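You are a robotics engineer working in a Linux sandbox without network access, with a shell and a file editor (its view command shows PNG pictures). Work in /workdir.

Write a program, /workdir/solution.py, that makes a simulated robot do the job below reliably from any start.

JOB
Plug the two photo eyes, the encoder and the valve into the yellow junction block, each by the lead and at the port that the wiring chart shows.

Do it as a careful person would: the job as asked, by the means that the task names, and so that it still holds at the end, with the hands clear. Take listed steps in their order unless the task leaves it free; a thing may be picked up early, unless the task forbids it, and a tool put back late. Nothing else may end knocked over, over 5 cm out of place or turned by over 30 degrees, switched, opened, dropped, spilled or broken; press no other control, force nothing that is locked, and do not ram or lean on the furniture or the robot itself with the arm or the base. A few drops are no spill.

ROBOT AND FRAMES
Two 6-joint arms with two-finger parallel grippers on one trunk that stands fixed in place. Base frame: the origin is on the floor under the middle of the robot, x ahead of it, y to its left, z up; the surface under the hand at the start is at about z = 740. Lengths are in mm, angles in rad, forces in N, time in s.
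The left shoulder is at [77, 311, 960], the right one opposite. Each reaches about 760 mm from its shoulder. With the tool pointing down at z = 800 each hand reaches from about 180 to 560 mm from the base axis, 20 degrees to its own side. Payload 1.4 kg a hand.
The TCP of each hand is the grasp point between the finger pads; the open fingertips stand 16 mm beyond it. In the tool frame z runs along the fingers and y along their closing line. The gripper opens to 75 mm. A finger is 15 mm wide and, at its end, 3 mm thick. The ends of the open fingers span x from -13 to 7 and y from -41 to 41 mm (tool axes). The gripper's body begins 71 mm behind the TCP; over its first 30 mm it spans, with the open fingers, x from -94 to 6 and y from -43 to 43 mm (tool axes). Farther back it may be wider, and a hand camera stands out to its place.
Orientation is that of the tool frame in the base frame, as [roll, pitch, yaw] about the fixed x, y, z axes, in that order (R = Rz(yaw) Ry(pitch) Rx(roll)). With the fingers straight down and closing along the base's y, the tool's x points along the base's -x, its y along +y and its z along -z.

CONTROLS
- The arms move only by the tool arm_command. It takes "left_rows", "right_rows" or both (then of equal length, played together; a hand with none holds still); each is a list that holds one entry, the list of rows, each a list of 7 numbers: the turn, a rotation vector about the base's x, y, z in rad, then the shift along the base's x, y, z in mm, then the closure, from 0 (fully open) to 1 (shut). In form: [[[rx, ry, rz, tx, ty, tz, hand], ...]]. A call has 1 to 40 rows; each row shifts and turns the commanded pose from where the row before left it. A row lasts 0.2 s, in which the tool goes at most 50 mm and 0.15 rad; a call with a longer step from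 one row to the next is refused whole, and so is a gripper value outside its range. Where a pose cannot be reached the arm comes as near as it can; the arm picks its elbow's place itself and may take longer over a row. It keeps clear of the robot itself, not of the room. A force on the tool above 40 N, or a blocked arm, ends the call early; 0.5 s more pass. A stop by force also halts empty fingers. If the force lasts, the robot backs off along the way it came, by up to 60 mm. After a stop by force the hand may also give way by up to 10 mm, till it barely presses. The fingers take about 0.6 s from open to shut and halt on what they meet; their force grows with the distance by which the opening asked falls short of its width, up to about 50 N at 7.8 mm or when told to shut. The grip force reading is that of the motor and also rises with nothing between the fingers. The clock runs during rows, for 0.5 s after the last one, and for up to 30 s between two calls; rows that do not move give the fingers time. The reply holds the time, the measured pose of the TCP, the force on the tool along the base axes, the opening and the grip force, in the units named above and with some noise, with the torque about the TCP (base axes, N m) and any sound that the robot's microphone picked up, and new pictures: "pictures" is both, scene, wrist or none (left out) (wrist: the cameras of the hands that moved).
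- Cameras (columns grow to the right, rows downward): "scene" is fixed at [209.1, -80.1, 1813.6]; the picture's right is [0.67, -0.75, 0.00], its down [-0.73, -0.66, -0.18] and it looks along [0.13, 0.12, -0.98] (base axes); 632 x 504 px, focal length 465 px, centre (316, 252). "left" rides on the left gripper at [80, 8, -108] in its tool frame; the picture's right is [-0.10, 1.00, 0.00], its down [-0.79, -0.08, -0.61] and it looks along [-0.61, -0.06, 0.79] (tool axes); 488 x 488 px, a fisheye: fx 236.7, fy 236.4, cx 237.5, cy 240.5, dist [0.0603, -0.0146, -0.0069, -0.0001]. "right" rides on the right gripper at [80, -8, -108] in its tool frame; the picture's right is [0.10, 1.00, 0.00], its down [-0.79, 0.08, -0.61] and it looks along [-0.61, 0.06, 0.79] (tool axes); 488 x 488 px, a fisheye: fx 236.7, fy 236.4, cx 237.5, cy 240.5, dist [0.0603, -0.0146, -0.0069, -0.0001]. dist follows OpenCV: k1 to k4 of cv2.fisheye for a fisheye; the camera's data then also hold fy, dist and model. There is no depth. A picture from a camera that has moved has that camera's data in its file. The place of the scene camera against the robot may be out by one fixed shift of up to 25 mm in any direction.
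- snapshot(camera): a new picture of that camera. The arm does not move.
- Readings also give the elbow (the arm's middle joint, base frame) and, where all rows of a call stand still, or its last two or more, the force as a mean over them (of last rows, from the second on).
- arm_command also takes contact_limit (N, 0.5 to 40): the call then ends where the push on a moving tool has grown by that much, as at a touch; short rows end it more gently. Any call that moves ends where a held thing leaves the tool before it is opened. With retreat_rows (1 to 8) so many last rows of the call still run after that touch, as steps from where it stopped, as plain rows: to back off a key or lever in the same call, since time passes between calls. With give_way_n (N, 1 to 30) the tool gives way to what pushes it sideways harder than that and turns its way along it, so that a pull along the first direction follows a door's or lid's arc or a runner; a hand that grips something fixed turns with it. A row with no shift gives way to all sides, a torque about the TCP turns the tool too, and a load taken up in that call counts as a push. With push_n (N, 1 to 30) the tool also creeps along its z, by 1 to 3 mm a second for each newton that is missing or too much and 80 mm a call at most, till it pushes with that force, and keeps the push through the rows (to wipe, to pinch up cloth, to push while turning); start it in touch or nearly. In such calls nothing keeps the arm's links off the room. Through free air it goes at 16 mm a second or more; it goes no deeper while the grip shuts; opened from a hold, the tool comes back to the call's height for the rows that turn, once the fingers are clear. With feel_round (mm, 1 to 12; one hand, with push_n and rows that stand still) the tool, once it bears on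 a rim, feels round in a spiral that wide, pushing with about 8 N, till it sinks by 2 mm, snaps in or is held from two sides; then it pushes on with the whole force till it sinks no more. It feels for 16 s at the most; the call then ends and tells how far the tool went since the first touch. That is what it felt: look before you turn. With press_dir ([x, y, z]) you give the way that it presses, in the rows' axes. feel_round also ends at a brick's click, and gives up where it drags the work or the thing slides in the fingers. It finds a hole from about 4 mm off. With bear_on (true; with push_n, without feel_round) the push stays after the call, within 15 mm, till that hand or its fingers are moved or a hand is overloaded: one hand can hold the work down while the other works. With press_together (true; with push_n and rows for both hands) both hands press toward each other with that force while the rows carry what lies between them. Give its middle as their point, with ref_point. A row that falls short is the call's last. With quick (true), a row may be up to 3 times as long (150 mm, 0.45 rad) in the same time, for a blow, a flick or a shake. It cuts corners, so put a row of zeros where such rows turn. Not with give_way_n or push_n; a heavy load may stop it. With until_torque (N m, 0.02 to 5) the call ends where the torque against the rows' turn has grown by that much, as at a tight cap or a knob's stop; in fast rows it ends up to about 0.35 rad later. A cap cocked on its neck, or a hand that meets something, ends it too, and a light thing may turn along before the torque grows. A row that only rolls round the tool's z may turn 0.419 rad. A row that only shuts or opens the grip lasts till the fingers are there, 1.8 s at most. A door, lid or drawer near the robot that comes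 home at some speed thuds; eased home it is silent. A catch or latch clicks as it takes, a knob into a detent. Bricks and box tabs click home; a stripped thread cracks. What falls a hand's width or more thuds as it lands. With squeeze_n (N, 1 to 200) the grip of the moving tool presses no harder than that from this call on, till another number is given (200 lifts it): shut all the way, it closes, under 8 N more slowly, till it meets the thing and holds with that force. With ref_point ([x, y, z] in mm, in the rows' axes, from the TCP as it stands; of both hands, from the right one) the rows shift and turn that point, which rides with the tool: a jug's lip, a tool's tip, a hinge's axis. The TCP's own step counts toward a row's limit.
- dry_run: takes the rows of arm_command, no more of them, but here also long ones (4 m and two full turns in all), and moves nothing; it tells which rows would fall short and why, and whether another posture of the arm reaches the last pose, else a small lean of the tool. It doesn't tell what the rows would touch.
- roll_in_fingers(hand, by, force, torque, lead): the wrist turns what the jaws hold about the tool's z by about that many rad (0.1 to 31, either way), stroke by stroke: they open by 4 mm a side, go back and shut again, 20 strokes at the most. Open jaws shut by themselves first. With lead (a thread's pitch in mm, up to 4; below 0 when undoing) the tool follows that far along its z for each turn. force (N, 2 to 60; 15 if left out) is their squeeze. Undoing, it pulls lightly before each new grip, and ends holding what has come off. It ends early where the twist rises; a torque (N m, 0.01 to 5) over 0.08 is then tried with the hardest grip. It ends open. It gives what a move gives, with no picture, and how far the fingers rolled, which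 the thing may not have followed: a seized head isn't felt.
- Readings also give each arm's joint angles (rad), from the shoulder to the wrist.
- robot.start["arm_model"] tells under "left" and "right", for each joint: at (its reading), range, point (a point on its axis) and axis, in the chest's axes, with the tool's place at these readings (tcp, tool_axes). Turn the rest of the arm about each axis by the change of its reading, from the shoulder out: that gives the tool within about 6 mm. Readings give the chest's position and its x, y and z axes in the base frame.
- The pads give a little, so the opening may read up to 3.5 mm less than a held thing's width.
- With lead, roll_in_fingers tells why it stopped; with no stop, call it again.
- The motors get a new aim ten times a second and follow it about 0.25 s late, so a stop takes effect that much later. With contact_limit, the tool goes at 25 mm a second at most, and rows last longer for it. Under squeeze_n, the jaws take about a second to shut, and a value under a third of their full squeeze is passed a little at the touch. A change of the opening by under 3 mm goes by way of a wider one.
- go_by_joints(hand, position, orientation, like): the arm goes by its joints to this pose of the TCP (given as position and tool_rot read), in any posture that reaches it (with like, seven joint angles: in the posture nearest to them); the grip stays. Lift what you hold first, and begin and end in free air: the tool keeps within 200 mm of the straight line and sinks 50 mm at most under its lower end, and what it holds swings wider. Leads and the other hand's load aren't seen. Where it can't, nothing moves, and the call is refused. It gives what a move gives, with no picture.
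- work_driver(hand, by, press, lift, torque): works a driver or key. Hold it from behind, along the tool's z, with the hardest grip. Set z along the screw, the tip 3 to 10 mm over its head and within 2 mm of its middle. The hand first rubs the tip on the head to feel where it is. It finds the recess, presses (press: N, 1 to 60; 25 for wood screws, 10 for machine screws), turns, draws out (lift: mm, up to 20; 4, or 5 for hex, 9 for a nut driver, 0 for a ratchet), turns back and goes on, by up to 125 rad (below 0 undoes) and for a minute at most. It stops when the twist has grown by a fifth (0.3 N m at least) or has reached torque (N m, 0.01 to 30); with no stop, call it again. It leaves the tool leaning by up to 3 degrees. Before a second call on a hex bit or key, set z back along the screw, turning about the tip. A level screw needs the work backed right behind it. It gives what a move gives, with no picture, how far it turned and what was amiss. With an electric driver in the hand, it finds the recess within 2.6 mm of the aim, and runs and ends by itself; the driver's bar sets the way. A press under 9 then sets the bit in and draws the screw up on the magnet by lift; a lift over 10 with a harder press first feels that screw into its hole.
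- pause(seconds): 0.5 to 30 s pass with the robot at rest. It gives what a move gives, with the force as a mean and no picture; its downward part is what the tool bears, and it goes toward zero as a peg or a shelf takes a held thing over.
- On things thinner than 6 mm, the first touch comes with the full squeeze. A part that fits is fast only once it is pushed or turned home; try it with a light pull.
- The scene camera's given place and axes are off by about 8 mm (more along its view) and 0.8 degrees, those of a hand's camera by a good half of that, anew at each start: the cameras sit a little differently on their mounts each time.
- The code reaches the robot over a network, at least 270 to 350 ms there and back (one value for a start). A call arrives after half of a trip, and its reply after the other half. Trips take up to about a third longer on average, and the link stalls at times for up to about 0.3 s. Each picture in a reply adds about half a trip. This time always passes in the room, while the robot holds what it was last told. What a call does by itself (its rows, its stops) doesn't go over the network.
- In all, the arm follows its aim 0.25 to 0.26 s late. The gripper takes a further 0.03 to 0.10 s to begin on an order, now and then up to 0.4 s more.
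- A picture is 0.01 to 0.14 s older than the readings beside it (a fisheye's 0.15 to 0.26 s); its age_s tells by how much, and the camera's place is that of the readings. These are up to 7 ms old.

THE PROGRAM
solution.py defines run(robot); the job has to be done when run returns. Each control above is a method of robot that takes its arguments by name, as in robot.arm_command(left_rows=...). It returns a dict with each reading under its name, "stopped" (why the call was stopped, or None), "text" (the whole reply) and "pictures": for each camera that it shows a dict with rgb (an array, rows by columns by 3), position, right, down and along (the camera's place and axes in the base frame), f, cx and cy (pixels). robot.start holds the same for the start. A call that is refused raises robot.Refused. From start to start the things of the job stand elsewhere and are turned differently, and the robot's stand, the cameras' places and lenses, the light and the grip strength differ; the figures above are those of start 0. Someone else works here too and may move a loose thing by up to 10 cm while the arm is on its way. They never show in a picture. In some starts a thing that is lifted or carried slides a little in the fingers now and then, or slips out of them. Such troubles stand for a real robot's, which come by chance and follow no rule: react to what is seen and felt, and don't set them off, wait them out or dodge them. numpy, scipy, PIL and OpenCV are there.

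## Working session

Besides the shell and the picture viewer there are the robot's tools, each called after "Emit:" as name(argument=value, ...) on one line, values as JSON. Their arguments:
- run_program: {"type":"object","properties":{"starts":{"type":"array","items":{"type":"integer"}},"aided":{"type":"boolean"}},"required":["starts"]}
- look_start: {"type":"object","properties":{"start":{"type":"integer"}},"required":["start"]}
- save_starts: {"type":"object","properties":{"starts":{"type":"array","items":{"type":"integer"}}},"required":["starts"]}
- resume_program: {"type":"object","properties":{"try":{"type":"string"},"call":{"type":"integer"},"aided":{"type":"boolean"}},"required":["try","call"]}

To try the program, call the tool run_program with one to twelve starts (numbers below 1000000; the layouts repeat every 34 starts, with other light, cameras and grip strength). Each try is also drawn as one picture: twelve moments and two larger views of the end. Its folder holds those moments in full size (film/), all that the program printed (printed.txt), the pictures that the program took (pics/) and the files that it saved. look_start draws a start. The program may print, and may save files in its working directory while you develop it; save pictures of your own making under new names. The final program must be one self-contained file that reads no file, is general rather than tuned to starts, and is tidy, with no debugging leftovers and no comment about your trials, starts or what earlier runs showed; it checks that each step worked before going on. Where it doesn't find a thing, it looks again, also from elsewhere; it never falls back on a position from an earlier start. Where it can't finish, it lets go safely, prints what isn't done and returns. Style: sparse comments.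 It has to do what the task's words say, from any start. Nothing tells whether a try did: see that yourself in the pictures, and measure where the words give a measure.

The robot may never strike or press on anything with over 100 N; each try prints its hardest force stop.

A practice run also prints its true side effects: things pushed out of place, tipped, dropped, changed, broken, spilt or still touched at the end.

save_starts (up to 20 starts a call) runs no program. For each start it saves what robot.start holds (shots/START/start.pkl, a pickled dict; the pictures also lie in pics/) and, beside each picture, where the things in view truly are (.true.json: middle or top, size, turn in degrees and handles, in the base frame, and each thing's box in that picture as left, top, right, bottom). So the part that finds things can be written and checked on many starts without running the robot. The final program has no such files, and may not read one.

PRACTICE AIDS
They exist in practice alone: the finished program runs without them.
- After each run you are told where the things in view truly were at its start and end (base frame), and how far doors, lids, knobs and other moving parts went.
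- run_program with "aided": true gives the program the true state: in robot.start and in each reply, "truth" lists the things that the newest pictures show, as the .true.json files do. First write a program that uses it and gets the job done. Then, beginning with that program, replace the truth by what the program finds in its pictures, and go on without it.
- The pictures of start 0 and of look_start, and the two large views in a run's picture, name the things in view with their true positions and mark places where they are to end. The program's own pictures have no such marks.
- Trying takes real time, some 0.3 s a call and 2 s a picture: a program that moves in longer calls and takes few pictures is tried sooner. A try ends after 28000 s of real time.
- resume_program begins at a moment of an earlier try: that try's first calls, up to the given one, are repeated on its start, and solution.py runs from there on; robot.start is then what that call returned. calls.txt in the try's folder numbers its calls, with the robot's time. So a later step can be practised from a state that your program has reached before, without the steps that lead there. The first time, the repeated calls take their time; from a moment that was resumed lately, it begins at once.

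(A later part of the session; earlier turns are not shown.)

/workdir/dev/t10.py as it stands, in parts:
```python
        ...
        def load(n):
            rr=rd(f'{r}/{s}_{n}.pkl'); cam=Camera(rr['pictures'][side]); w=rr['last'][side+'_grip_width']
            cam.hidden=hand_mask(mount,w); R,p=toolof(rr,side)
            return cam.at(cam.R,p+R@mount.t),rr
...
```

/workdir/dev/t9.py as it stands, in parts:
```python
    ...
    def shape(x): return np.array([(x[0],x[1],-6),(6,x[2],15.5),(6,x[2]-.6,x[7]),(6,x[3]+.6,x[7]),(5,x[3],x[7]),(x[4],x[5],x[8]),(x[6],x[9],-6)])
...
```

```bash
cd /workdir && python - <<'EOF'
import glob,json
C={int(l.split()[0]):float(l.split()[1]) for l in open('runs/039_start1013/calls.txt')}
for f in sorted(glob.glob('runs/039_start1013/pics/*left.json'),key=lambda f:int(f.split('/')[-1].split('_')[0])):
    n=int(f.split('/')[-1].split('_')[0])
    if 100<n<290:
        j=json.load(open(f)); print(n,C.get(n),[round(v) for v in j['position']],end=' | ')
EOF
```

```text
101 225.0 [538, 406, 965] | 103 228.8 [540, 403, 919] | 105 233.3 [543, 396, 891] | 108 239.5 [542, 394, 888] | 116 257.9 [539, 391, 909] | 135 296.7 [370, 157, 1074] | 137 300.0 [368, 380, 1069] | 140 304.7 [372, 175, 1076] | 142 307.7 [368, 23, 1065] | 144 311.4 [542, 46, 970] | 146 313.9 [540, 46, 926] | 149 317.8 [539, 49, 897] | 151 322.6 [537, 49, 892] | 162 345.2 [370, 177, 1070] | 164 348.4 [370, 26, 1069] | 167 353.1 [551, 1, 958] | 169 360.7 [550, 12, 914] | 171 364.0 [544, 15, 892] | 173 366.8 [543, 19, 885] | 184 382.4 [370, 176, 1072] | 186 385.0 [369, 25, 1067] | 189 389.2 [554, 40, 971] | 191 391.9 [555, 42, 925] | 193 396.5 [552, 46, 900] | 195 400.9 [551, 46, 891] | 203 418.6 [552, 48, 914] | 205 422.4 [316, 111, 821] | 207 426.1 [323, 109, 797] | 209 431.3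 [321, 110, 790] | 211 435.0 [322, 110, 784] | 216 444.8 [322, 110, 776] | 219 449.6 [321, 109, 783] | 221 452.6 [320, 111, 782] | 223 455.6 [319, 111, 782] | 228 468.3 [319, 110, 774] | 231 473.4 [315, 112, 766] | 243 489.6 [368, 159, 1072] | 245 493.1 [370, 381, 1072] | 247 495.8 [367, 176, 1072] | 250 502.5 [371, 20, 1066] | 253 509.6 [538, 10, 975] | 255 513.4 [538, 14, 925] | 257 519.6 [540, 16, 898] | 259 523.3 [537, 17, 892] | 267 541.0 [539, 18, 915] | 270 545.3 [319, 36, 826] | 272 548.5 [315, 37, 802] | 274 551.2 [314, 35, 795] | 276 554.6 [314, 35, 790] | 279 558.4 [314, 35, 790] | 281 561.0 [315, 36, 790] | 285 583.4 [314, 37, 782] | 288 587.3 [311, 38, 777] | 
```

```bash
cd /workdir && sed -n 171,184p runs/039_start1013/calls.txt | tr '\n' ';'; python - <<'EOF'
import cv2,numpy as np
ims=[cv2.resize(cv2.imread(f'/workdir/runs/039_start1013/pics/{n}_left.png')[40:300,110:370],None,fx=2,fy=2,interpolation=cv2.INTER_CUBIC) for n in (151,173,195)]
cv2.imwrite('/workdir/view/a.png',np.hstack(ims))
EOF
```

```text
171 364.0 s arm_command;172 365.1 s arm_command;173 366.8 s arm_command;174 367.8 s arm_command;175 369.4 s arm_command;176 370.4 s arm_command;177 371.9 s arm_command;178 373.6 s arm_command;179 375.2 s arm_command;180 376.2 s arm_command;181 378.7 s arm_command;182 379.9 s arm_command;183 380.9 s arm_command;184 382.4 s arm_command;
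```

View /workdir/view/a.png

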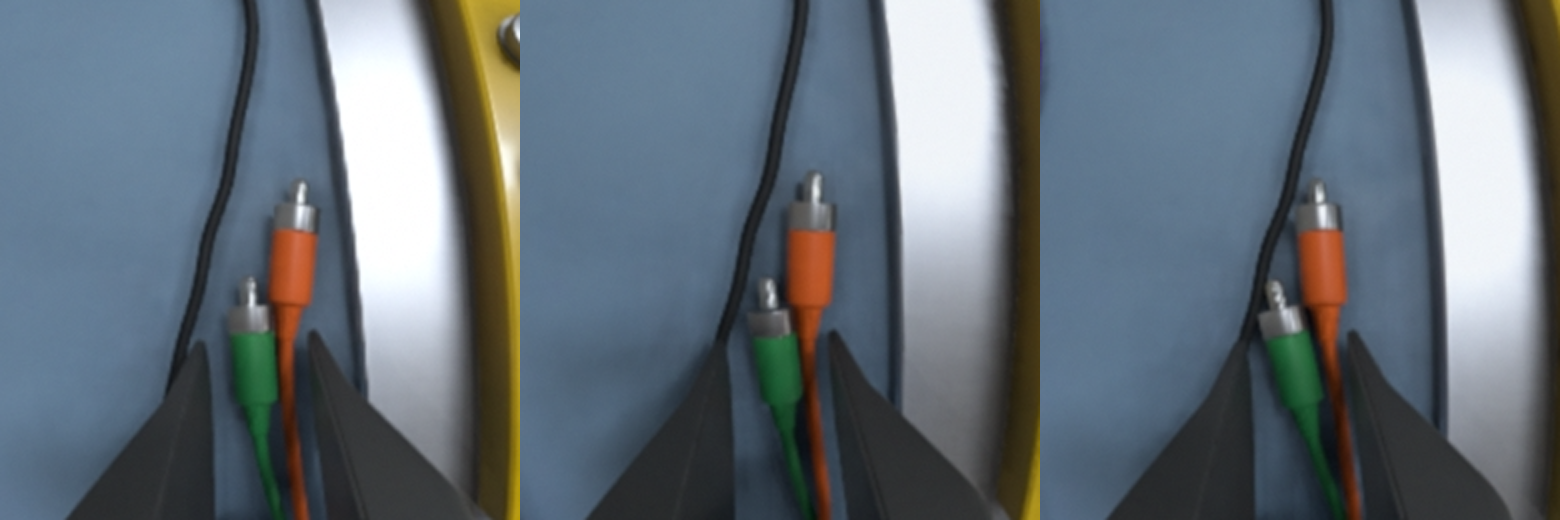

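Emit:
run_program(starts=[1020,1021,1022,1023,1024,1025,1026,1027,1028,1029,1030,1031])

```text
start 1020: the program ran to its end; ended at 1201 s after 599 calls; force stops 0; side effects: none; picture: runs/040_start1020/film.png
truly, at the start (base frame, mm): orange lead middle [632.0, -25.0, 744.0]; orange plug middle [644.0, 232.0, 747.0], turned 173.0 degrees; orange plug middle [628.0, -282.0, 747.0], turned -1.0 degrees; green lead middle [550.0, -54.0, 743.0]; green plug middle [556.0, 206.0, 747.0], turned -1.0 degrees; green plug middle [543.0, -313.0, 747.0], turned 178.0 degrees; purple lead middle [678.0, 94.0, 743.0]; purple plug middle [695.0, 353.0, 747.0], turned 176.0 degrees; purple plug middle [662.0, -165.0, 747.0], turned -3.0 degrees; black lead middle [620.0, 56.0, 744.0]; black plug middle [630.0, 314.0, 746.0], turned -5.0 degrees; black plug middle [611.0, -203.0, 747.0], turned -180.0 degrees
truly, at the end (base frame, mm): orange lead middle [508.0, 169.0, 894.0]; orange plug middle [451.0, 295.0, 807.0], turned 42.0 degrees; orange plug middle [450.0, 19.0, 796.0], turned -163.0 degrees; green lead middle [517.0, 165.0, 905.0]; green plug middle [450.0, 200.0, 807.0], turned 53.0 degrees; green plug middle [450.0, 95.0, 795.0], turned -178.0 degrees; purple lead middle [519.0, -157.0, 921.0]; purple plug middle [451.0, -95.0, 795.0], turned -23.0 degrees; purple plug middle [460.0, -200.0, 825.0], turned -167.0 degrees; black lead middle [504.0, -164.0, 909.0]; black plug middle [450.0, -19.0, 796.0], turned 6.0 degrees; black plug middle [466.0, -295.0, 808.0], turned -172.0 degrees
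Setback: the orange plug is not where it seemed

start 1021: the program ran to its end; ended at 1182 s after 585 calls; force stops 0; side effects: none; picture: runs/040_start1021/film.png
truly, at the start (base frame, mm): orange lead middle [638.0, 30.0, 743.0]; orange plug middle [632.0, 290.0, 747.0], turned -179.0 degrees; orange plug middle [644.0, -229.0, 747.0], turned 2.0 degrees; green lead middle [545.0, -28.0, 743.0]; green plug middle [547.0, 232.0, 747.0], turned 179.0 degrees; green plug middle [543.0, -288.0, 747.0], turned 179.0 degrees; purple lead middle [706.0, -54.0, 743.0]; purple plug middle [664.0, 203.0, 747.0], turned -171.0 degrees; purple plug middle [748.0, -310.0, 747.0], turned 10.0 degrees; black lead middle [584.0, 66.0, 743.0]; black plug middle [590.0, 326.0, 747.0], turned 178.0 degrees; black plug middle [578.0, -194.0, 747.0], turned 178.0 degrees
truly, at the end (base frame, mm): orange lead middle [505.0, 169.0, 897.0]; orange plug middle [450.0, 295.0, 807.0], turned 35.0 degrees; orange plug middle [450.0, 19.0, 795.0], turned -162.0 degrees; green lead middle [514.0, 164.0, 909.0]; green plug middle [450.0, 200.0, 807.0], turned 54.0 degrees; green plug middle [450.0, 95.0, 796.0], turned 177.0 degrees; purple lead middle [519.0, -166.0, 918.0]; purple plug middle [450.0, -95.0, 795.0], turned 1.0 degrees; purple plug middle [460.0, -200.0, 825.0], turned 159.0 degrees; black lead middle [511.0, -164.0, 902.0]; black plug middle [450.0, -19.0, 795.0], turned -5.0 degrees; black plug middle [466.0, -295.0, 807.0], turned 179.0 degrees

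start 1022: the program ran to its end; ended at 1177 s after 569 calls; force stops 0; side effects: none; picture: runs/040_start1022/film.png
truly, at the start (base frame, mm): orange lead middle [626.0, 84.0, 743.0]; orange plug middle [621.0, 344.0, 747.0], turned -179.0 degrees; orange plug middle [631.0, -176.0, 747.0], turned 1.0 degrees; green lead middle [563.0, -135.0, 745.0]; green plug middle [569.0, 122.0, 750.0], turned -174.0 degrees; green plug middle [548.0, -394.0, 746.0], turned 1.0 degrees; purple lead middle [666.0, -132.0, 743.0]; purple plug middle [654.0, 127.0, 747.0], turned -178.0 degrees; purple plug middle [677.0, -392.0, 747.0], turned 3.0 degrees; black lead middle [571.0, 17.0, 744.0]; black plug middle [582.0, 275.0, 747.0], turned 173.0 degrees; black plug middle [566.0, -243.0, 746.0], turned -7.0 degrees
truly, at the end (base frame, mm): orange lead middle [507.0, 119.0, 895.0]; orange plug middle [451.0, 245.0, 807.0], turned 50.0 degrees; orange plug middle [450.0, -31.0, 795.0], turned -174.0 degrees; green lead middle [517.0, 114.0, 905.0]; green plug middle [450.0, 150.0, 807.0], turned 43.0 degrees; green plug middle [450.0, 45.0, 795.0], turned 180.0 degrees; purple lead middle [515.0, -210.0, 924.0]; purple plug middle [450.0, -145.0, 795.0], turned -13.0 degrees; purple plug middle [460.0, -250.0, 825.0], turned -176.0 degrees; black lead middle [498.0, -216.0, 912.0]; black plug middle [450.0, -70.0, 795.0], turned 13.0 degrees; black plug middle [466.0, -346.0, 807.0], turned -176.0 degrees

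start 1023: the program ran to its end; ended at 1180 s after 567 calls; force stops 0; side effects: none; picture: runs/040_start1023/film.png
truly, at the start (base frame, mm): orange lead middle [646.0, 117.0, 743.0]; orange plug middle [643.0, 377.0, 747.0], turned -180.0 degrees; orange plug middle [650.0, -143.0, 747.0], turned 1.0 degrees; green lead middle [560.0, -67.0, 743.0]; green plug middle [532.0, 190.0, 747.0], turned 2.0 degrees; green plug middle [589.0, -323.0, 747.0], turned 4.0 degrees; purple lead middle [681.0, 2.0, 743.0]; purple plug middle [677.0, 261.0, 747.0], turned -180.0 degrees; purple plug middle [684.0, -258.0, 747.0], turned 1.0 degrees; black lead middle [585.0, 46.0, 744.0]; black plug middle [585.0, 304.0, 747.0], turned -177.0 degrees; black plug middle [535.0, -205.0, 746.0], turned -17.0 degrees
truly, at the end (base frame, mm): orange lead middle [511.0, 169.0, 890.0]; orange plug middle [450.0, 295.0, 807.0], turned 38.0 degrees; orange plug middle [450.0, 19.0, 795.0], turned -166.0 degrees; green lead middle [520.0, 174.0, 895.0]; green plug middle [450.0, 200.0, 807.0], turned 68.0 degrees; green plug middle [450.0, 95.0, 795.0], turned -175.0 degrees; purple lead middle [529.0, -165.0, 908.0]; purple plug middle [451.0, -95.0, 796.0], turned -18.0 degrees; purple plug middle [460.0, -200.0, 825.0], turned -170.0 degrees; black lead middle [519.0, -161.0, 895.0]; black plug middle [450.0, -19.0, 795.0], turned 6.0 degrees; black plug middle [466.0, -295.0, 807.0], turned -167.0 degrees

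start 1024: the program ran to its end; ended at 1222 s after 589 calls; force stops 0; side effects: none; picture: runs/040_start1024/film.png
truly, at the start (base frame, mm): orange lead middle [644.0, 30.0, 744.0]; orange plug middle [619.0, 289.0, 747.0], turned -173.0 degrees; orange plug middle [703.0, -220.0, 747.0], turned 24.0 degrees; green lead middle [636.0, -163.0, 743.0]; green plug middle [588.0, 89.0, 747.0], turned 7.0 degrees; green plug middle [669.0, -416.0, 747.0], turned -7.0 degrees; purple lead middle [742.0, -160.0, 743.0]; purple plug middle [736.0, 100.0, 747.0], turned -179.0 degrees; purple plug middle [749.0, -420.0, 747.0], turned 2.0 degrees; black lead middle [667.0, -53.0, 744.0]; black plug middle [703.0, 204.0, 747.0], turned 172.0 degrees; black plug middle [630.0, -310.0, 746.0], turned -7.0 degrees
truly, at the end (base frame, mm): orange lead middle [565.0, 69.0, 882.0]; orange plug middle [500.0, 195.0, 807.0], turned 21.0 degrees; orange plug middle [500.0, -81.0, 795.0], turned -157.0 degrees; green lead middle [577.0, 68.0, 890.0]; green plug middle [500.0, 100.0, 809.0], turned 24.0 degrees; green plug middle [500.0, -5.0, 795.0], turned -160.0 degrees; purple lead middle [567.0, -261.0, 922.0]; purple plug middle [500.0, -195.0, 795.0], turned -29.0 degrees; purple plug middle [510.0, -300.0, 825.0], turned -156.0 degrees; black lead middle [560.0, -265.0, 905.0]; black plug middle [500.0, -119.0, 795.0], turned -26.0 degrees; black plug middle [516.0, -395.0, 807.0], turned -158.0 degrees

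start 1025: the program ran to its end; ended at 1208 s after 581 calls; force stops 0; side effects: none; picture: runs/040_start1025/film.png
truly, at the start (base frame, mm): orange lead middle [678.0, 32.0, 744.0]; orange plug middle [619.0, 281.0, 746.0], turned 27.0 degrees; orange plug middle [692.0, -227.0, 747.0], turned -178.0 degrees; green lead middle [600.0, -43.0, 743.0]; green plug middle [593.0, 216.0, 747.0], turned -179.0 degrees; green plug middle [607.0, -303.0, 747.0], turned -179.0 degrees; purple lead middle [744.0, 6.0, 743.0]; purple plug middle [725.0, 265.0, 747.0], turned -176.0 degrees; purple plug middle [762.0, -253.0, 747.0], turned 4.0 degrees; black lead middle [658.0, 107.0, 743.0]; black plug middle [682.0, 366.0, 747.0], turned -4.0 degrees; black plug middle [634.0, -151.0, 747.0], turned 174.0 degrees
truly, at the end (base frame, mm): orange lead middle [556.0, 168.0, 897.0]; orange plug middle [500.0, 295.0, 807.0], turned 33.0 degrees; orange plug middle [500.0, 19.0, 795.0], turned -155.0 degrees; green lead middle [563.0, 161.0, 910.0]; green plug middle [500.0, 200.0, 807.0], turned 32.0 degrees; green plug middle [500.0, 95.0, 795.0], turned -161.0 degrees; purple lead middle [569.0, -161.0, 921.0]; purple plug middle [500.0, -96.0, 795.0], turned -25.0 degrees; purple plug middle [510.0, -200.0, 825.0], turned -163.0 degrees; black lead middle [561.0, -166.0, 903.0]; black plug middle [500.0, -19.0, 795.0], turned -19.0 degrees; black plug middle [516.0, -295.0, 807.0], turned -158.0 degrees

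start 1026: the program ran to its end; ended at 1164 s after 572 calls; force stops 0; side effects: none; picture: runs/040_start1026/film.png
truly, at the start (base frame, mm): orange lead middle [692.0, 0.0, 743.0]; orange plug middle [691.0, 260.0, 747.0], turned 180.0 degrees; orange plug middle [692.0, -259.0, 747.0], turned 1.0 degrees; green lead middle [636.0, -98.0, 743.0]; green plug middle [592.0, 156.0, 747.0], turned 8.0 degrees; green plug middle [681.0, -351.0, 747.0], turned 7.0 degrees; purple lead middle [719.0, -209.0, 743.0]; purple plug middle [729.0, 50.0, 747.0], turned 177.0 degrees; purple plug middle [709.0, -469.0, 747.0], turned -2.0 degrees; black lead middle [624.0, -131.0, 744.0]; black plug middle [663.0, 122.0, 747.0], turned -174.0 degrees; black plug middle [614.0, -386.0, 746.0], turned 10.0 degrees
truly, at the end (base frame, mm): orange lead middle [560.0, 67.0, 891.0]; orange plug middle [500.0, 195.0, 807.0], turned 22.0 degrees; orange plug middle [500.0, -81.0, 795.0], turned -160.0 degrees; green lead middle [571.0, 64.0, 901.0]; green plug middle [500.0, 100.0, 807.0], turned 32.0 degrees; green plug middle [501.0, -5.0, 796.0], turned -159.0 degrees; purple lead middle [576.0, -261.0, 913.0]; purple plug middle [500.0, -195.0, 795.0], turned -7.0 degrees; black lead middle [560.0, -263.0, 898.0]; black plug middle [500.0, -119.0, 795.0], turned 179.0 degrees; black plug middle [517.0, -395.0, 807.0], turned -48.0 degrees

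start 1027: the program ran to its end; ended at 1167 s after 582 calls; force stops 0; side effects: none; picture: runs/040_start1027/film.png
truly, at the start (base frame, mm): orange lead middle [638.0, 30.0, 743.0]; orange plug middle [637.0, 290.0, 747.0], turned 1.0 degrees; orange plug middle [639.0, -229.0, 747.0], turned 1.0 degrees; green lead middle [581.0, -79.0, 743.0]; green plug middle [612.0, 179.0, 747.0], turned -23.0 degrees; green plug middle [566.0, -339.0, 747.0], turned 177.0 degrees; purple lead middle [669.0, -95.0, 743.0]; purple plug middle [693.0, 164.0, 747.0], turned 174.0 degrees; purple plug middle [645.0, -353.0, 747.0], turned -5.0 degrees; black lead middle [593.0, 77.0, 744.0]; black plug middle [583.0, 330.0, 747.0], turned -175.0 degrees; black plug middle [513.0, -156.0, 754.0], turned -22.0 degrees
truly, at the end (base frame, mm): orange lead middle [505.0, 168.0, 897.0]; orange plug middle [450.0, 295.0, 807.0], turned 40.0 degrees; orange plug middle [450.0, 19.0, 795.0], turned -163.0 degrees; green lead middle [516.0, 160.0, 907.0]; green plug middle [450.0, 200.0, 807.0], turned 43.0 degrees; green plug middle [450.0, 95.0, 795.0], turned 175.0 degrees; purple lead middle [512.0, -162.0, 926.0]; purple plug middle [450.0, -95.0, 796.0], turned -17.0 degrees; purple plug middle [460.0, -200.0, 825.0], turned 178.0 degrees; black lead middle [518.0, -165.0, 897.0]; black plug middle [450.0, -19.0, 795.0], turned -22.0 degrees; black plug middle [466.0, -295.0, 807.0], turned -162.0 degrees

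start 1028: the program ran to its end; ended at 1219 s after 581 calls; force stops 0; side effects: none; picture: runs/040_start1028/film.png
truly, at the start (base frame, mm): orange lead middle [649.0, -103.0, 743.0]; orange plug middle [633.0, 156.0, 747.0], turned -176.0 degrees; orange plug middle [673.0, -360.0, 747.0], turned 9.0 degrees; green lead middle [538.0, 1.0, 743.0]; green plug middle [542.0, 261.0, 747.0], turned 179.0 degrees; green plug middle [534.0, -258.0, 747.0], turned 179.0 degrees; purple lead middle [680.0, -23.0, 743.0]; purple plug middle [673.0, 237.0, 747.0], turned 180.0 degrees; purple plug middle [707.0, -281.0, 747.0], turned 11.0 degrees; black lead middle [579.0, 3.0, 743.0]; black plug middle [573.0, 262.0, 747.0], turned -179.0 degrees; black plug middle [585.0, -257.0, 747.0], turned -179.0 degrees
truly, at the end (base frame, mm): orange lead middle [506.0, 169.0, 897.0]; orange plug middle [450.0, 295.0, 807.0], turned 39.0 degrees; orange plug middle [450.0, 19.0, 795.0], turned -175.0 degrees; green lead middle [512.0, 165.0, 909.0]; green plug middle [450.0, 200.0, 807.0], turned 47.0 degrees; green plug middle [450.0, 95.0, 796.0], turned 179.0 degrees; purple lead middle [516.0, -161.0, 923.0]; purple plug middle [450.0, -95.0, 795.0], turned -11.0 degrees; purple plug middle [460.0, -200.0, 825.0], turned 175.0 degrees; black lead middle [500.0, -165.0, 911.0]; black plug middle [450.0, -19.0, 795.0], turned 13.0 degrees; black plug middle [466.0, -296.0, 807.0], turned -175.0 degrees

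start 1029: the program ran to its end; ended at 1215 s after 571 calls; force stops 0; side effects: none; picture: runs/040_start1029/film.png
truly, at the start (base frame, mm): orange lead middle [659.0, -7.0, 743.0]; orange plug middle [661.0, 251.0, 747.0], turned 1.0 degrees; orange plug middle [666.0, -266.0, 747.0], turned -1.0 degrees; green lead middle [609.0, -22.0, 743.0]; green plug middle [599.0, 237.0, 747.0], turned -179.0 degrees; green plug middle [620.0, -282.0, 747.0], turned -178.0 degrees; purple lead middle [652.0, 85.0, 744.0]; purple plug middle [596.0, 335.0, 747.0], turned 4.0 degrees; purple plug middle [705.0, -166.0, 747.0], turned -176.0 degrees; black lead middle [634.0, 62.0, 744.0]; black plug middle [644.0, 320.0, 747.0], turned -178.0 degrees; black plug middle [640.0, -198.0, 746.0], turned 1.0 degrees
truly, at the end (base frame, mm): orange lead middle [557.0, 217.0, 897.0]; orange plug middle [500.0, 345.0, 807.0], turned 22.0 degrees; orange plug middle [500.0, 69.0, 795.0], turned -165.0 degrees; green lead middle [566.0, 209.0, 908.0]; green plug middle [501.0, 250.0, 807.0], turned 37.0 degrees; green plug middle [500.0, 145.0, 795.0], turned -178.0 degrees; purple lead middle [575.0, -116.0, 914.0]; purple plug middle [501.0, -45.0, 796.0], turned -26.0 degrees; purple plug middle [510.0, -151.0, 825.0], turned -175.0 degrees; black lead middle [554.0, -116.0, 910.0]; black plug middle [501.0, 31.0, 796.0], turned -22.0 degrees; black plug middle [516.0, -245.0, 807.0], turned -176.0 degrees

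start 1030: the program ran to its end; ended at 1207 s after 574 calls; force stops 0; side effects: none; picture: runs/040_start1030/film.png
truly, at the start (base frame, mm): orange lead middle [652.0, 99.0, 744.0]; orange plug middle [678.0, 357.0, 747.0], turned -3.0 degrees; orange plug middle [606.0, -155.0, 747.0], turned 173.0 degrees; green lead middle [533.0, -29.0, 743.0]; green plug middle [538.0, 231.0, 747.0], turned 179.0 degrees; green plug middle [529.0, -289.0, 747.0], turned 179.0 degrees; purple lead middle [627.0, 101.0, 743.0]; purple plug middle [603.0, 355.0, 747.0], turned -1.0 degrees; purple plug middle [653.0, -152.0, 747.0], turned -7.0 degrees; black lead middle [577.0, 17.0, 743.0]; black plug middle [572.0, 277.0, 747.0], turned 180.0 degrees; black plug middle [583.0, -242.0, 747.0], turned -179.0 degrees
truly, at the end (base frame, mm): orange lead middle [505.0, 167.0, 898.0]; orange plug middle [450.0, 295.0, 807.0], turned 27.0 degrees; orange plug middle [450.0, 19.0, 795.0], turned -160.0 degrees; green lead middle [512.0, 166.0, 909.0]; green plug middle [450.0, 200.0, 807.0], turned 69.0 degrees; green plug middle [450.0, 95.0, 795.0], turned 172.0 degrees; purple lead middle [514.0, -161.0, 925.0]; purple plug middle [450.0, -95.0, 795.0], turned -16.0 degrees; purple plug middle [460.0, -201.0, 825.0], turned -176.0 degrees; black lead middle [498.0, -166.0, 912.0]; black plug middle [450.0, -19.0, 795.0], turned -1.0 degrees; black plug middle [466.0, -296.0, 807.0], turned -177.0 degrees

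start 1031: the program ran to its end; ended at 1216 s after 587 calls; force stops 0; side effects: none; picture: runs/040_start1031/film.png
truly, at the start (base frame, mm): orange lead middle [583.0, 45.0, 743.0]; orange plug middle [578.0, 304.0, 747.0], turned 178.0 degrees; orange plug middle [586.0, -215.0, 747.0], turned -2.0 degrees; green lead middle [496.0, -36.0, 743.0]; green plug middle [506.0, 223.0, 747.0], turned 177.0 degrees; green plug middle [486.0, -296.0, 747.0], turned 177.0 degrees; purple lead middle [630.0, -236.0, 743.0]; purple plug middle [633.0, 24.0, 747.0], turned 179.0 degrees; purple plug middle [627.0, -496.0, 747.0], turned 0.0 degrees; black lead middle [553.0, -67.0, 744.0]; black plug middle [614.0, 180.0, 746.0], turned -21.0 degrees; black plug middle [544.0, -323.0, 747.0], turned 178.0 degrees
truly, at the end (base frame, mm): orange lead middle [459.0, 71.0, 894.0]; orange plug middle [401.0, 195.0, 807.0], turned 43.0 degrees; orange plug middle [401.0, -81.0, 796.0], turned -151.0 degrees; green lead middle [469.0, 55.0, 905.0]; green plug middle [401.0, 100.0, 807.0], turned 31.0 degrees; green plug middle [400.0, -5.0, 795.0], turned 179.0 degrees; purple lead middle [466.0, -271.0, 921.0]; purple plug middle [400.0, -195.0, 795.0], turned -18.0 degrees; purple plug middle [410.0, -301.0, 825.0], turned 151.0 degrees; black lead middle [461.0, -263.0, 904.0]; black plug middle [400.0, -119.0, 795.0], turned 4.0 degrees; black plug middle [416.0, -395.0, 807.0], turned -169.0 degrees
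```

```bash
cd /workdir && python - <<'EOF'
import cv2,numpy as np,glob,json
R='/workdir/runs/040_start1026'
print(sorted(glob.glob(R+'/film/*'))[-4:])
F=sorted(glob.glob(R+'/pics/*.png'),key=lambda f:int(f.split('/')[-1].split('_')[0]))[-9:]
for f in F: print(f.split('/')[-1],[round(v) for v in json.load(open(f[:-3]+'json'))['position']])
a=cv2.imread(sorted(glob.glob(R+'/film/*.png')+glob.glob(R+'/film/*.jpg'))[-1]); print(a.shape)
a=cv2.resize(a,(int(a.shape[1]*600/a.shape[0]),600),interpolation=cv2.INTER_CUBIC)
b=cv2.resize(cv2.imread(F[-7]),(600,600),interpolation=cv2.INTER_CUBIC)
cv2.imwrite('/workdir/view/a.png',np.hstack([a,b]))
EOF
```

```text
['/workdir/runs/040_start1026/film/08_738s.png', '/workdir/runs/040_start1026/film/09_865s.png', '/workdir/runs/040_start1026/film/10_1013s.png', '/workdir/runs/040_start1026/film/11_1164s.png']
597_right.png [367, -406, 795]
603_right.png [343, -407, 832]
606_right.png [338, -310, 850]
609_right.png [327, -202, 819]
612_right.png [327, -126, 819]
617_left.png [321, -84, 827]
620_left.png [320, -6, 827]
623_left.png [321, 102, 838]
626_left.png [324, 198, 839]
(400, 640, 3)
```

View /workdir/view/a.png

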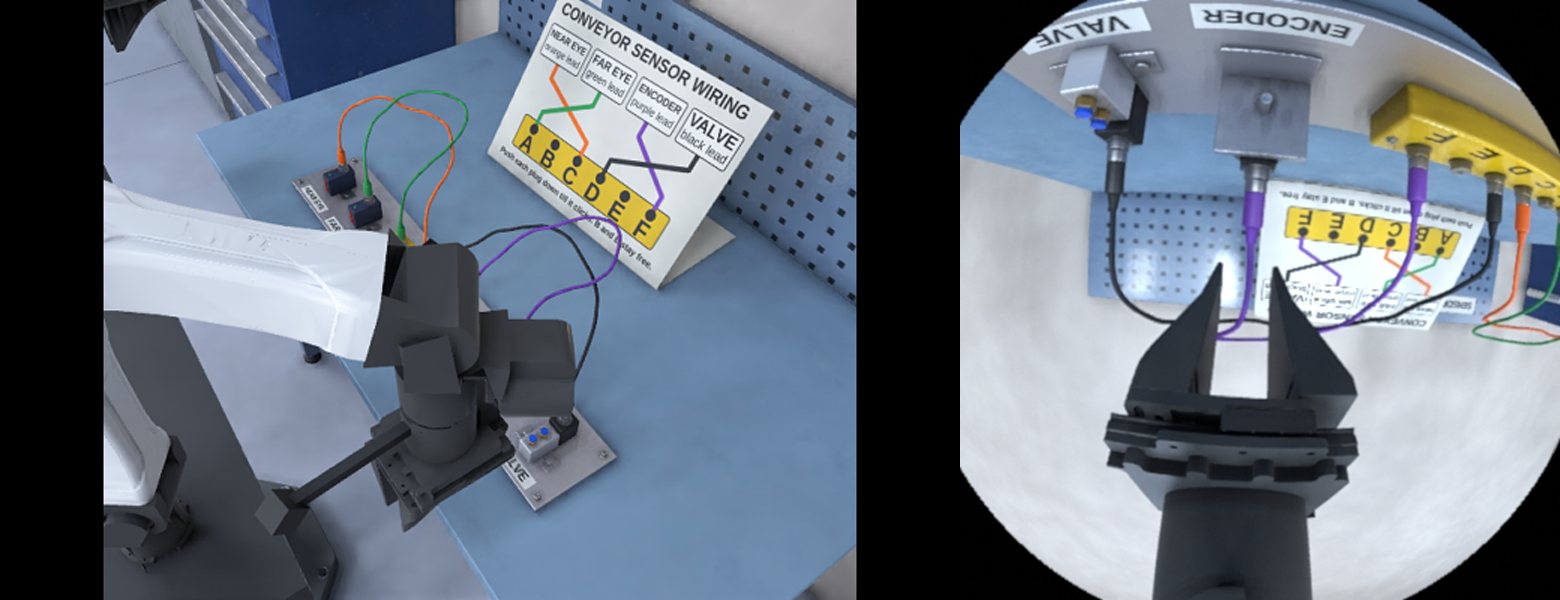

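```bash
cd /workdir; cmp solution.py dev/old/final039.py && echo unchanged
```

```text
unchanged
```

Emit:
run_program(starts=[1032,1033,1034,1035,1036,1037,1038,1039,1040])

```text
start 1032: the program ran to its end; ended at 1792 s after 885 calls; force stops 0; side effects: none; picture: runs/041_start1032/film.png
truly, at the start (base frame, mm): orange lead middle [508.0, 46.0, 743.0]; orange plug middle [486.0, 305.0, 747.0], turned -176.0 degrees; orange plug middle [529.0, -213.0, 747.0], turned 5.0 degrees; green lead middle [438.0, -57.0, 743.0]; green plug middle [437.0, 202.0, 747.0], turned 180.0 degrees; green plug middle [440.0, -317.0, 747.0], turned 180.0 degrees; purple lead middle [604.0, -55.0, 744.0]; purple plug middle [566.0, 200.0, 746.0], turned 6.0 degrees; purple plug middle [633.0, -311.0, 746.0], turned 176.0 degrees; black lead middle [499.0, -123.0, 743.0]; black plug middle [472.0, 135.0, 747.0], turned -175.0 degrees; black plug middle [527.0, -382.0, 747.0], turned -174.0 degrees; wiring chart middle [725.0, 21.0, 873.0], turned -97.0 degrees
truly, at the end (base frame, mm): orange lead middle [409.0, 121.0, 889.0]; orange plug middle [350.0, 245.0, 807.0], turned 106.0 degrees; orange plug middle [350.0, -31.0, 795.0], turned 129.0 degrees; green lead middle [414.0, 125.0, 901.0]; green plug middle [350.0, 150.0, 807.0], turned 103.0 degrees; green plug middle [350.0, 44.0, 796.0], turned 146.0 degrees; purple lead middle [385.0, -280.0, 871.0]; purple plug middle [350.0, -145.0, 796.0], turned -59.0 degrees; purple plug middle [360.0, -250.0, 825.0], turned 132.0 degrees; black lead middle [427.0, -215.0, 861.0]; black plug middle [350.0, -69.0, 795.0], turned 163.0 degrees; black plug middle [366.0, -345.0, 807.0], turned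 17.0 degrees
Setback: the black plug has slid in the fingers

start 1033: the program ran to its end; ended at 1180 s after 588 calls; force stops 0; side effects: none; picture: runs/041_start1033/film.png
truly, at the start (base frame, mm): orange lead middle [519.0, 49.0, 743.0]; orange plug middle [526.0, 309.0, 747.0], turned 178.0 degrees; orange plug middle [512.0, -211.0, 747.0], turned -1.0 degrees; green lead middle [442.0, -34.0, 743.0]; green plug middle [447.0, 226.0, 747.0], turned 178.0 degrees; green plug middle [437.0, -294.0, 747.0], turned 178.0 degrees; purple lead middle [603.0, -86.0, 743.0]; purple plug middle [558.0, 170.0, 747.0], turned -170.0 degrees; purple plug middle [649.0, -342.0, 747.0], turned 10.0 degrees; black lead middle [493.0, -20.0, 743.0]; black plug middle [491.0, 239.0, 747.0], turned 179.0 degrees; black plug middle [496.0, -280.0, 747.0], turned -180.0 degrees
truly, at the end (base frame, mm): orange lead middle [404.0, 121.0, 897.0]; orange plug middle [350.0, 245.0, 807.0], turned 108.0 degrees; orange plug middle [350.0, -31.0, 795.0], turned 142.0 degrees; green lead middle [414.0, 131.0, 895.0]; green plug middle [350.0, 150.0, 807.0], turned 131.0 degrees; green plug middle [350.0, 45.0, 796.0], turned 128.0 degrees; purple lead middle [421.0, -221.0, 916.0]; purple plug middle [350.0, -145.0, 797.0], turned -28.0 degrees; purple plug middle [360.0, -251.0, 825.0], turned 161.0 degrees; black lead middle [401.0, -207.0, 910.0]; black plug middle [350.0, -69.0, 795.0], turned 47.0 degrees; black plug middle [366.0, -345.0, 807.0], turned -160.0 degrees

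start 1034: the program ran to its end; ended at 1163 s after 582 calls; force stops 0; side effects: none; picture: runs/041_start1034/film.png
truly, at the start (base frame, mm): orange lead middle [564.0, 44.0, 744.0]; orange plug middle [554.0, 303.0, 747.0], turned -179.0 degrees; orange plug middle [525.0, -208.0, 746.0], turned -28.0 degrees; green lead middle [499.0, -101.0, 743.0]; green plug middle [510.0, 158.0, 747.0], turned -2.0 degrees; green plug middle [488.0, -361.0, 747.0], turned 177.0 degrees; purple lead middle [611.0, -46.0, 743.0]; purple plug middle [642.0, 212.0, 747.0], turned 173.0 degrees; purple plug middle [581.0, -304.0, 747.0], turned -6.0 degrees; black lead middle [554.0, -148.0, 743.0]; black plug middle [518.0, 110.0, 747.0], turned -176.0 degrees; black plug middle [583.0, -405.0, 747.0], turned 3.0 degrees
truly, at the end (base frame, mm): orange lead middle [457.0, 122.0, 893.0]; orange plug middle [400.0, 245.0, 807.0], turned 59.0 degrees; orange plug middle [400.0, -31.0, 795.0], turned 177.0 degrees; green lead middle [466.0, 118.0, 904.0]; green plug middle [400.0, 150.0, 807.0], turned 65.0 degrees; green plug middle [400.0, 45.0, 795.0], turned 179.0 degrees; purple lead middle [464.0, -220.0, 922.0]; purple plug middle [400.0, -145.0, 795.0], turned -8.0 degrees; purple plug middle [410.0, -250.0, 825.0], turned 127.0 degrees; black lead middle [462.0, -213.0, 902.0]; black plug middle [400.0, -69.0, 795.0], turned -22.0 degrees; black plug middle [416.0, -345.0, 807.0], turned -134.0 degrees

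start 1035: the program ran to its end; ended at 1209 s after 612 calls; force stops 0; side effects: none; picture: runs/041_start1035/film.png
truly, at the start (base frame, mm): orange lead middle [629.0, 22.0, 743.0]; orange plug middle [636.0, 282.0, 747.0], turned 178.0 degrees; orange plug middle [623.0, -237.0, 747.0], turned -1.0 degrees; green lead middle [574.0, -76.0, 743.0]; green plug middle [543.0, 178.0, 747.0], turned -12.0 degrees; green plug middle [591.0, -332.0, 747.0], turned -7.0 degrees; purple lead middle [675.0, 104.0, 743.0]; purple plug middle [702.0, 362.0, 747.0], turned 174.0 degrees; purple plug middle [649.0, -155.0, 747.0], turned -5.0 degrees; black lead middle [572.0, 31.0, 744.0]; black plug middle [551.0, 288.0, 747.0], turned 179.0 degrees; black plug middle [588.0, -227.0, 746.0], turned -8.0 degrees
truly, at the end (base frame, mm): orange lead middle [512.0, 166.0, 893.0]; orange plug middle [451.0, 295.0, 807.0], turned 28.0 degrees; orange plug middle [451.0, 19.0, 795.0], turned -179.0 degrees; green lead middle [519.0, 168.0, 901.0]; green plug middle [450.0, 200.0, 807.0], turned 65.0 degrees; green plug middle [450.0, 95.0, 795.0], turned 178.0 degrees; purple lead middle [517.0, -160.0, 922.0]; purple plug middle [450.0, -95.0, 795.0], turned -18.0 degrees; purple plug middle [460.0, -200.0, 825.0], turned -172.0 degrees; black lead middle [501.0, -167.0, 910.0]; black plug middle [450.0, -19.0, 795.0], turned -3.0 degrees; black plug middle [466.0, -296.0, 807.0], turned 179.0 degrees

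start 1036: the program ran to its end; ended at 1249 s after 609 calls; force stops 0; side effects: none; picture: runs/041_start1036/film.png
truly, at the start (base frame, mm): orange lead middle [640.0, 86.0, 743.0]; orange plug middle [601.0, 342.0, 747.0], turned 8.0 degrees; orange plug middle [680.0, -170.0, 747.0], turned 9.0 degrees; green lead middle [589.0, 5.0, 743.0]; green plug middle [586.0, 264.0, 747.0], turned 179.0 degrees; green plug middle [592.0, -255.0, 747.0], turned -180.0 degrees; purple lead middle [748.0, 79.0, 743.0]; purple plug middle [770.0, 338.0, 747.0], turned 175.0 degrees; purple plug middle [727.0, -180.0, 747.0], turned -4.0 degrees; black lead middle [649.0, -28.0, 744.0]; black plug middle [663.0, 231.0, 747.0], turned -178.0 degrees; black plug middle [642.0, -287.0, 746.0], turned 0.0 degrees
truly, at the end (base frame, mm): orange lead middle [558.0, 170.0, 895.0]; orange plug middle [501.0, 295.0, 808.0], turned 45.0 degrees; orange plug middle [500.0, 19.0, 795.0], turned -157.0 degrees; green lead middle [566.0, 162.0, 907.0]; green plug middle [501.0, 200.0, 807.0], turned 46.0 degrees; green plug middle [500.0, 95.0, 795.0], turned -172.0 degrees; purple lead middle [566.0, -165.0, 923.0]; purple plug middle [500.0, -95.0, 795.0], turned -24.0 degrees; purple plug middle [510.0, -201.0, 825.0], turned -169.0 degrees; black lead middle [550.0, -164.0, 905.0]; black plug middle [500.0, -19.0, 796.0], turned 157.0 degrees; black plug middle [516.0, -295.0, 807.0], turned -45.0 degrees

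start 1037: the program ran to its end; ended at 1389 s after 699 calls; force stops 0; side effects: none; picture: runs/041_start1037/film.png
truly, at the start (base frame, mm): orange lead middle [615.0, 88.0, 743.0]; orange plug middle [600.0, 348.0, 747.0], turned -177.0 degrees; orange plug middle [633.0, -172.0, 747.0], turned -179.0 degrees; green lead middle [537.0, -13.0, 743.0]; green plug middle [532.0, 247.0, 747.0], turned 180.0 degrees; green plug middle [543.0, -273.0, 747.0], turned -179.0 degrees; purple lead middle [606.0, -129.0, 744.0]; purple plug middle [664.0, 123.0, 747.0], turned 171.0 degrees; purple plug middle [559.0, -385.0, 747.0], turned -10.0 degrees; black lead middle [582.0, -42.0, 744.0]; black plug middle [572.0, 218.0, 747.0], turned -177.0 degrees; black plug middle [598.0, -300.0, 747.0], turned 5.0 degrees
truly, at the end (base frame, mm): orange lead middle [508.0, 168.0, 895.0]; orange plug middle [450.0, 295.0, 807.0], turned 39.0 degrees; orange plug middle [450.0, 19.0, 795.0], turned 173.0 degrees; green lead middle [514.0, 162.0, 908.0]; green plug middle [450.0, 200.0, 808.0], turned 61.0 degrees; green plug middle [450.0, 95.0, 795.0], turned 176.0 degrees; purple lead middle [539.0, -159.0, 815.0]; purple plug middle [450.0, -95.0, 795.0], turned 8.0 degrees; purple plug middle [460.0, -200.0, 825.0], turned 179.0 degrees; black lead middle [507.0, -183.0, 850.0]; black plug middle [450.0, -20.0, 795.0], turned -26.0 degrees; black plug middle [466.0, -295.0, 807.0], turned 29.0 degrees
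Setback: the fingers missed the black plug
Setback: the fingers missed the black plug
Setback: the fingers missed the black plug

start 1038: the program ran to its end; ended at 1177 s after 593 calls; force stops 0; side effects: none; picture: runs/041_start1038/film.png
truly, at the start (base frame, mm): orange lead middle [639.0, 91.0, 743.0]; orange plug middle [630.0, 351.0, 747.0], turned -178.0 degrees; orange plug middle [648.0, -168.0, 747.0], turned 2.0 degrees; green lead middle [568.0, 89.0, 743.0]; green plug middle [593.0, 348.0, 747.0], turned 174.0 degrees; green plug middle [543.0, -169.0, 747.0], turned 174.0 degrees; purple lead middle [698.0, -101.0, 743.0]; purple plug middle [655.0, 155.0, 747.0], turned -171.0 degrees; purple plug middle [741.0, -357.0, 747.0], turned 10.0 degrees; black lead middle [577.0, -53.0, 743.0]; black plug middle [598.0, 205.0, 747.0], turned 175.0 degrees; black plug middle [556.0, -312.0, 747.0], turned 175.0 degrees
truly, at the end (base frame, mm): orange lead middle [503.0, 169.0, 899.0]; orange plug middle [450.0, 295.0, 807.0], turned 47.0 degrees; orange plug middle [450.0, 19.0, 795.0], turned 176.0 degrees; green lead middle [511.0, 164.0, 912.0]; green plug middle [450.0, 200.0, 807.0], turned 53.0 degrees; green plug middle [450.0, 95.0, 796.0], turned 176.0 degrees; purple lead middle [520.0, -175.0, 895.0]; purple plug middle [450.0, -95.0, 795.0], turned -131.0 degrees; purple plug middle [461.0, -201.0, 825.0], turned -87.0 degrees; black lead middle [528.0, -161.0, 883.0]; black plug middle [450.0, -19.0, 795.0], turned 11.0 degrees; black plug middle [466.0, -295.0, 807.0], turned -178.0 degrees

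start 1039: the program ran to its end; ended at 1228 s after 592 calls; force stops 0; side effects: none; picture: runs/041_start1039/film.png
truly, at the start (base frame, mm): orange lead middle [669.0, 73.0, 743.0]; orange plug middle [672.0, 331.0, 747.0], turned -171.0 degrees; orange plug middle [631.0, -183.0, 747.0], turned 171.0 degrees; green lead middle [595.0, -46.0, 743.0]; green plug middle [606.0, 214.0, 747.0], turned 177.0 degrees; green plug middle [584.0, -305.0, 747.0], turned 177.0 degrees; purple lead middle [733.0, -32.0, 743.0]; purple plug middle [705.0, 227.0, 747.0], turned -174.0 degrees; purple plug middle [761.0, -290.0, 747.0], turned 7.0 degrees; black lead middle [671.0, -29.0, 747.0]; black plug middle [646.0, 229.0, 747.0], turned -176.0 degrees; black plug middle [699.0, -288.0, 746.0], turned 1.0 degrees
truly, at the end (base frame, mm): orange lead middle [557.0, 169.0, 896.0]; orange plug middle [501.0, 295.0, 807.0], turned 39.0 degrees; orange plug middle [500.0, 19.0, 795.0], turned -162.0 degrees; green lead middle [564.0, 158.0, 909.0]; green plug middle [500.0, 200.0, 807.0], turned 22.0 degrees; green plug middle [500.0, 95.0, 795.0], turned -160.0 degrees; purple lead middle [570.0, -170.0, 917.0]; purple plug middle [500.0, -95.0, 795.0], turned -25.0 degrees; purple plug middle [510.0, -200.0, 825.0], turned -177.0 degrees; black lead middle [555.0, -163.0, 900.0]; black plug middle [500.0, -19.0, 795.0], turned 172.0 degrees; black plug middle [516.0, -296.0, 807.0], turned -22.0 degrees

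start 1040: the program ran to its end; ended at 1157 s after 575 calls; force stops 0; side effects: none; picture: runs/041_start1040/film.png
truly, at the start (base frame, mm): orange lead middle [611.0, 95.0, 743.0]; orange plug middle [597.0, 355.0, 747.0], turned -177.0 degrees; orange plug middle [625.0, -164.0, 747.0], turned 3.0 degrees; green lead middle [541.0, 56.0, 743.0]; green plug middle [543.0, 316.0, 747.0], turned 179.0 degrees; green plug middle [538.0, -204.0, 747.0], turned 179.0 degrees; purple lead middle [679.0, -140.0, 743.0]; purple plug middle [661.0, 120.0, 747.0], turned -177.0 degrees; purple plug middle [696.0, -399.0, 747.0], turned 4.0 degrees; black lead middle [592.0, -32.0, 743.0]; black plug middle [572.0, 227.0, 747.0], turned -177.0 degrees; black plug middle [611.0, -291.0, 747.0], turned -176.0 degrees
truly, at the end (base frame, mm): orange lead middle [506.0, 167.0, 898.0]; orange plug middle [450.0, 295.0, 809.0], turned 30.0 degrees; orange plug middle [450.0, 19.0, 795.0], turned -178.0 degrees; green lead middle [512.0, 164.0, 910.0]; green plug middle [451.0, 200.0, 807.0], turned 62.0 degrees; green plug middle [450.0, 95.0, 795.0], turned 178.0 degrees; purple lead middle [519.0, -162.0, 921.0]; purple plug middle [451.0, -95.0, 796.0], turned -24.0 degrees; purple plug middle [460.0, -200.0, 825.0], turned -173.0 degrees; black lead middle [504.0, -166.0, 909.0]; black plug middle [450.0, -19.0, 795.0], turned -2.0 degrees; black plug middle [466.0, -295.0, 807.0], turned -179.0 degrees
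```

View /workdir/runs/041_start1032/film.png

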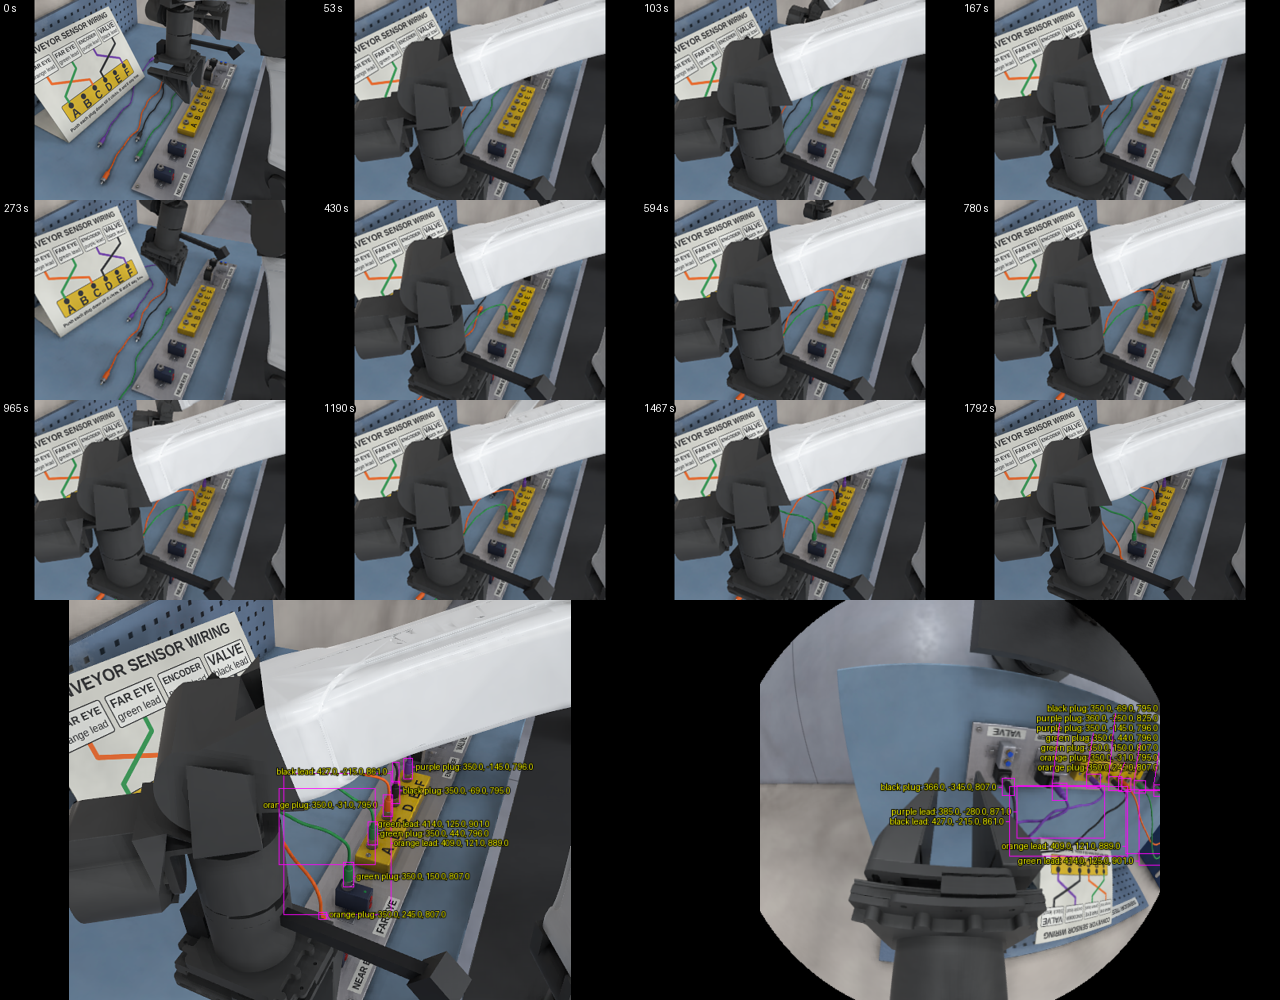

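Emit:
run_program(starts=[1041])

```text
start 1041: the program ran to its end; ended at 1600 s after 747 calls; force stops 0; side effects: none; picture: runs/042_start1041/film.png
truly, at the start (base frame, mm): orange lead middle [613.0, 37.0, 743.0]; orange plug middle [582.0, 292.0, 747.0], turned -176.0 degrees; orange plug middle [684.0, -212.0, 747.0], turned 7.0 degrees; green lead middle [612.0, -115.0, 744.0]; green plug middle [640.0, 139.0, 746.0], turned -19.0 degrees; green plug middle [618.0, -373.0, 747.0], turned -179.0 degrees; purple lead middle [740.0, -69.0, 743.0]; purple plug middle [755.0, 190.0, 747.0], turned 176.0 degrees; purple plug middle [726.0, -328.0, 747.0], turned -3.0 degrees; black lead middle [664.0, -65.0, 743.0]; black plug middle [665.0, 195.0, 747.0], turned 179.0 degrees; black plug middle [659.0, -325.0, 747.0], turned 179.0 degrees
truly, at the end (base frame, mm): orange lead middle [571.0, 121.0, 863.0]; orange plug middle [500.0, 245.0, 807.0], turned 25.0 degrees; orange plug middle [500.0, -31.0, 795.0], turned -164.0 degrees; green lead middle [582.0, 132.0, 872.0]; green plug middle [500.0, 150.0, 807.0], turned -9.0 degrees; green plug middle [501.0, 45.0, 796.0], turned -157.0 degrees; purple lead middle [588.0, -234.0, 867.0]; purple plug middle [500.0, -145.0, 795.0], turned -19.0 degrees; purple plug middle [510.0, -250.0, 825.0], turned -168.0 degrees; black lead middle [584.0, -212.0, 858.0]; black plug middle [500.0, -69.0, 795.0], turned -18.0 degrees; black plug middle [517.0, -345.0, 807.0], turned -158.0 degrees
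Setback: the fingers missed the orange plug
Setback: another cable lies across the orange plug
Setback: the fingers missed the orange plug
Setback: the fingers missed the orange plug
```

```bash
cd /workdir && python - <<'EOF'
import cv2
a=cv2.imread('runs/042_start1041/film.png'); cv2.imwrite('view/a.png',a[400:])
EOF
cmp solution.py dev/old/final039.py && echo unchanged; grep -cE "open\(|pickle|truth|# dev" solution.py
```

```text
unchanged
0
```

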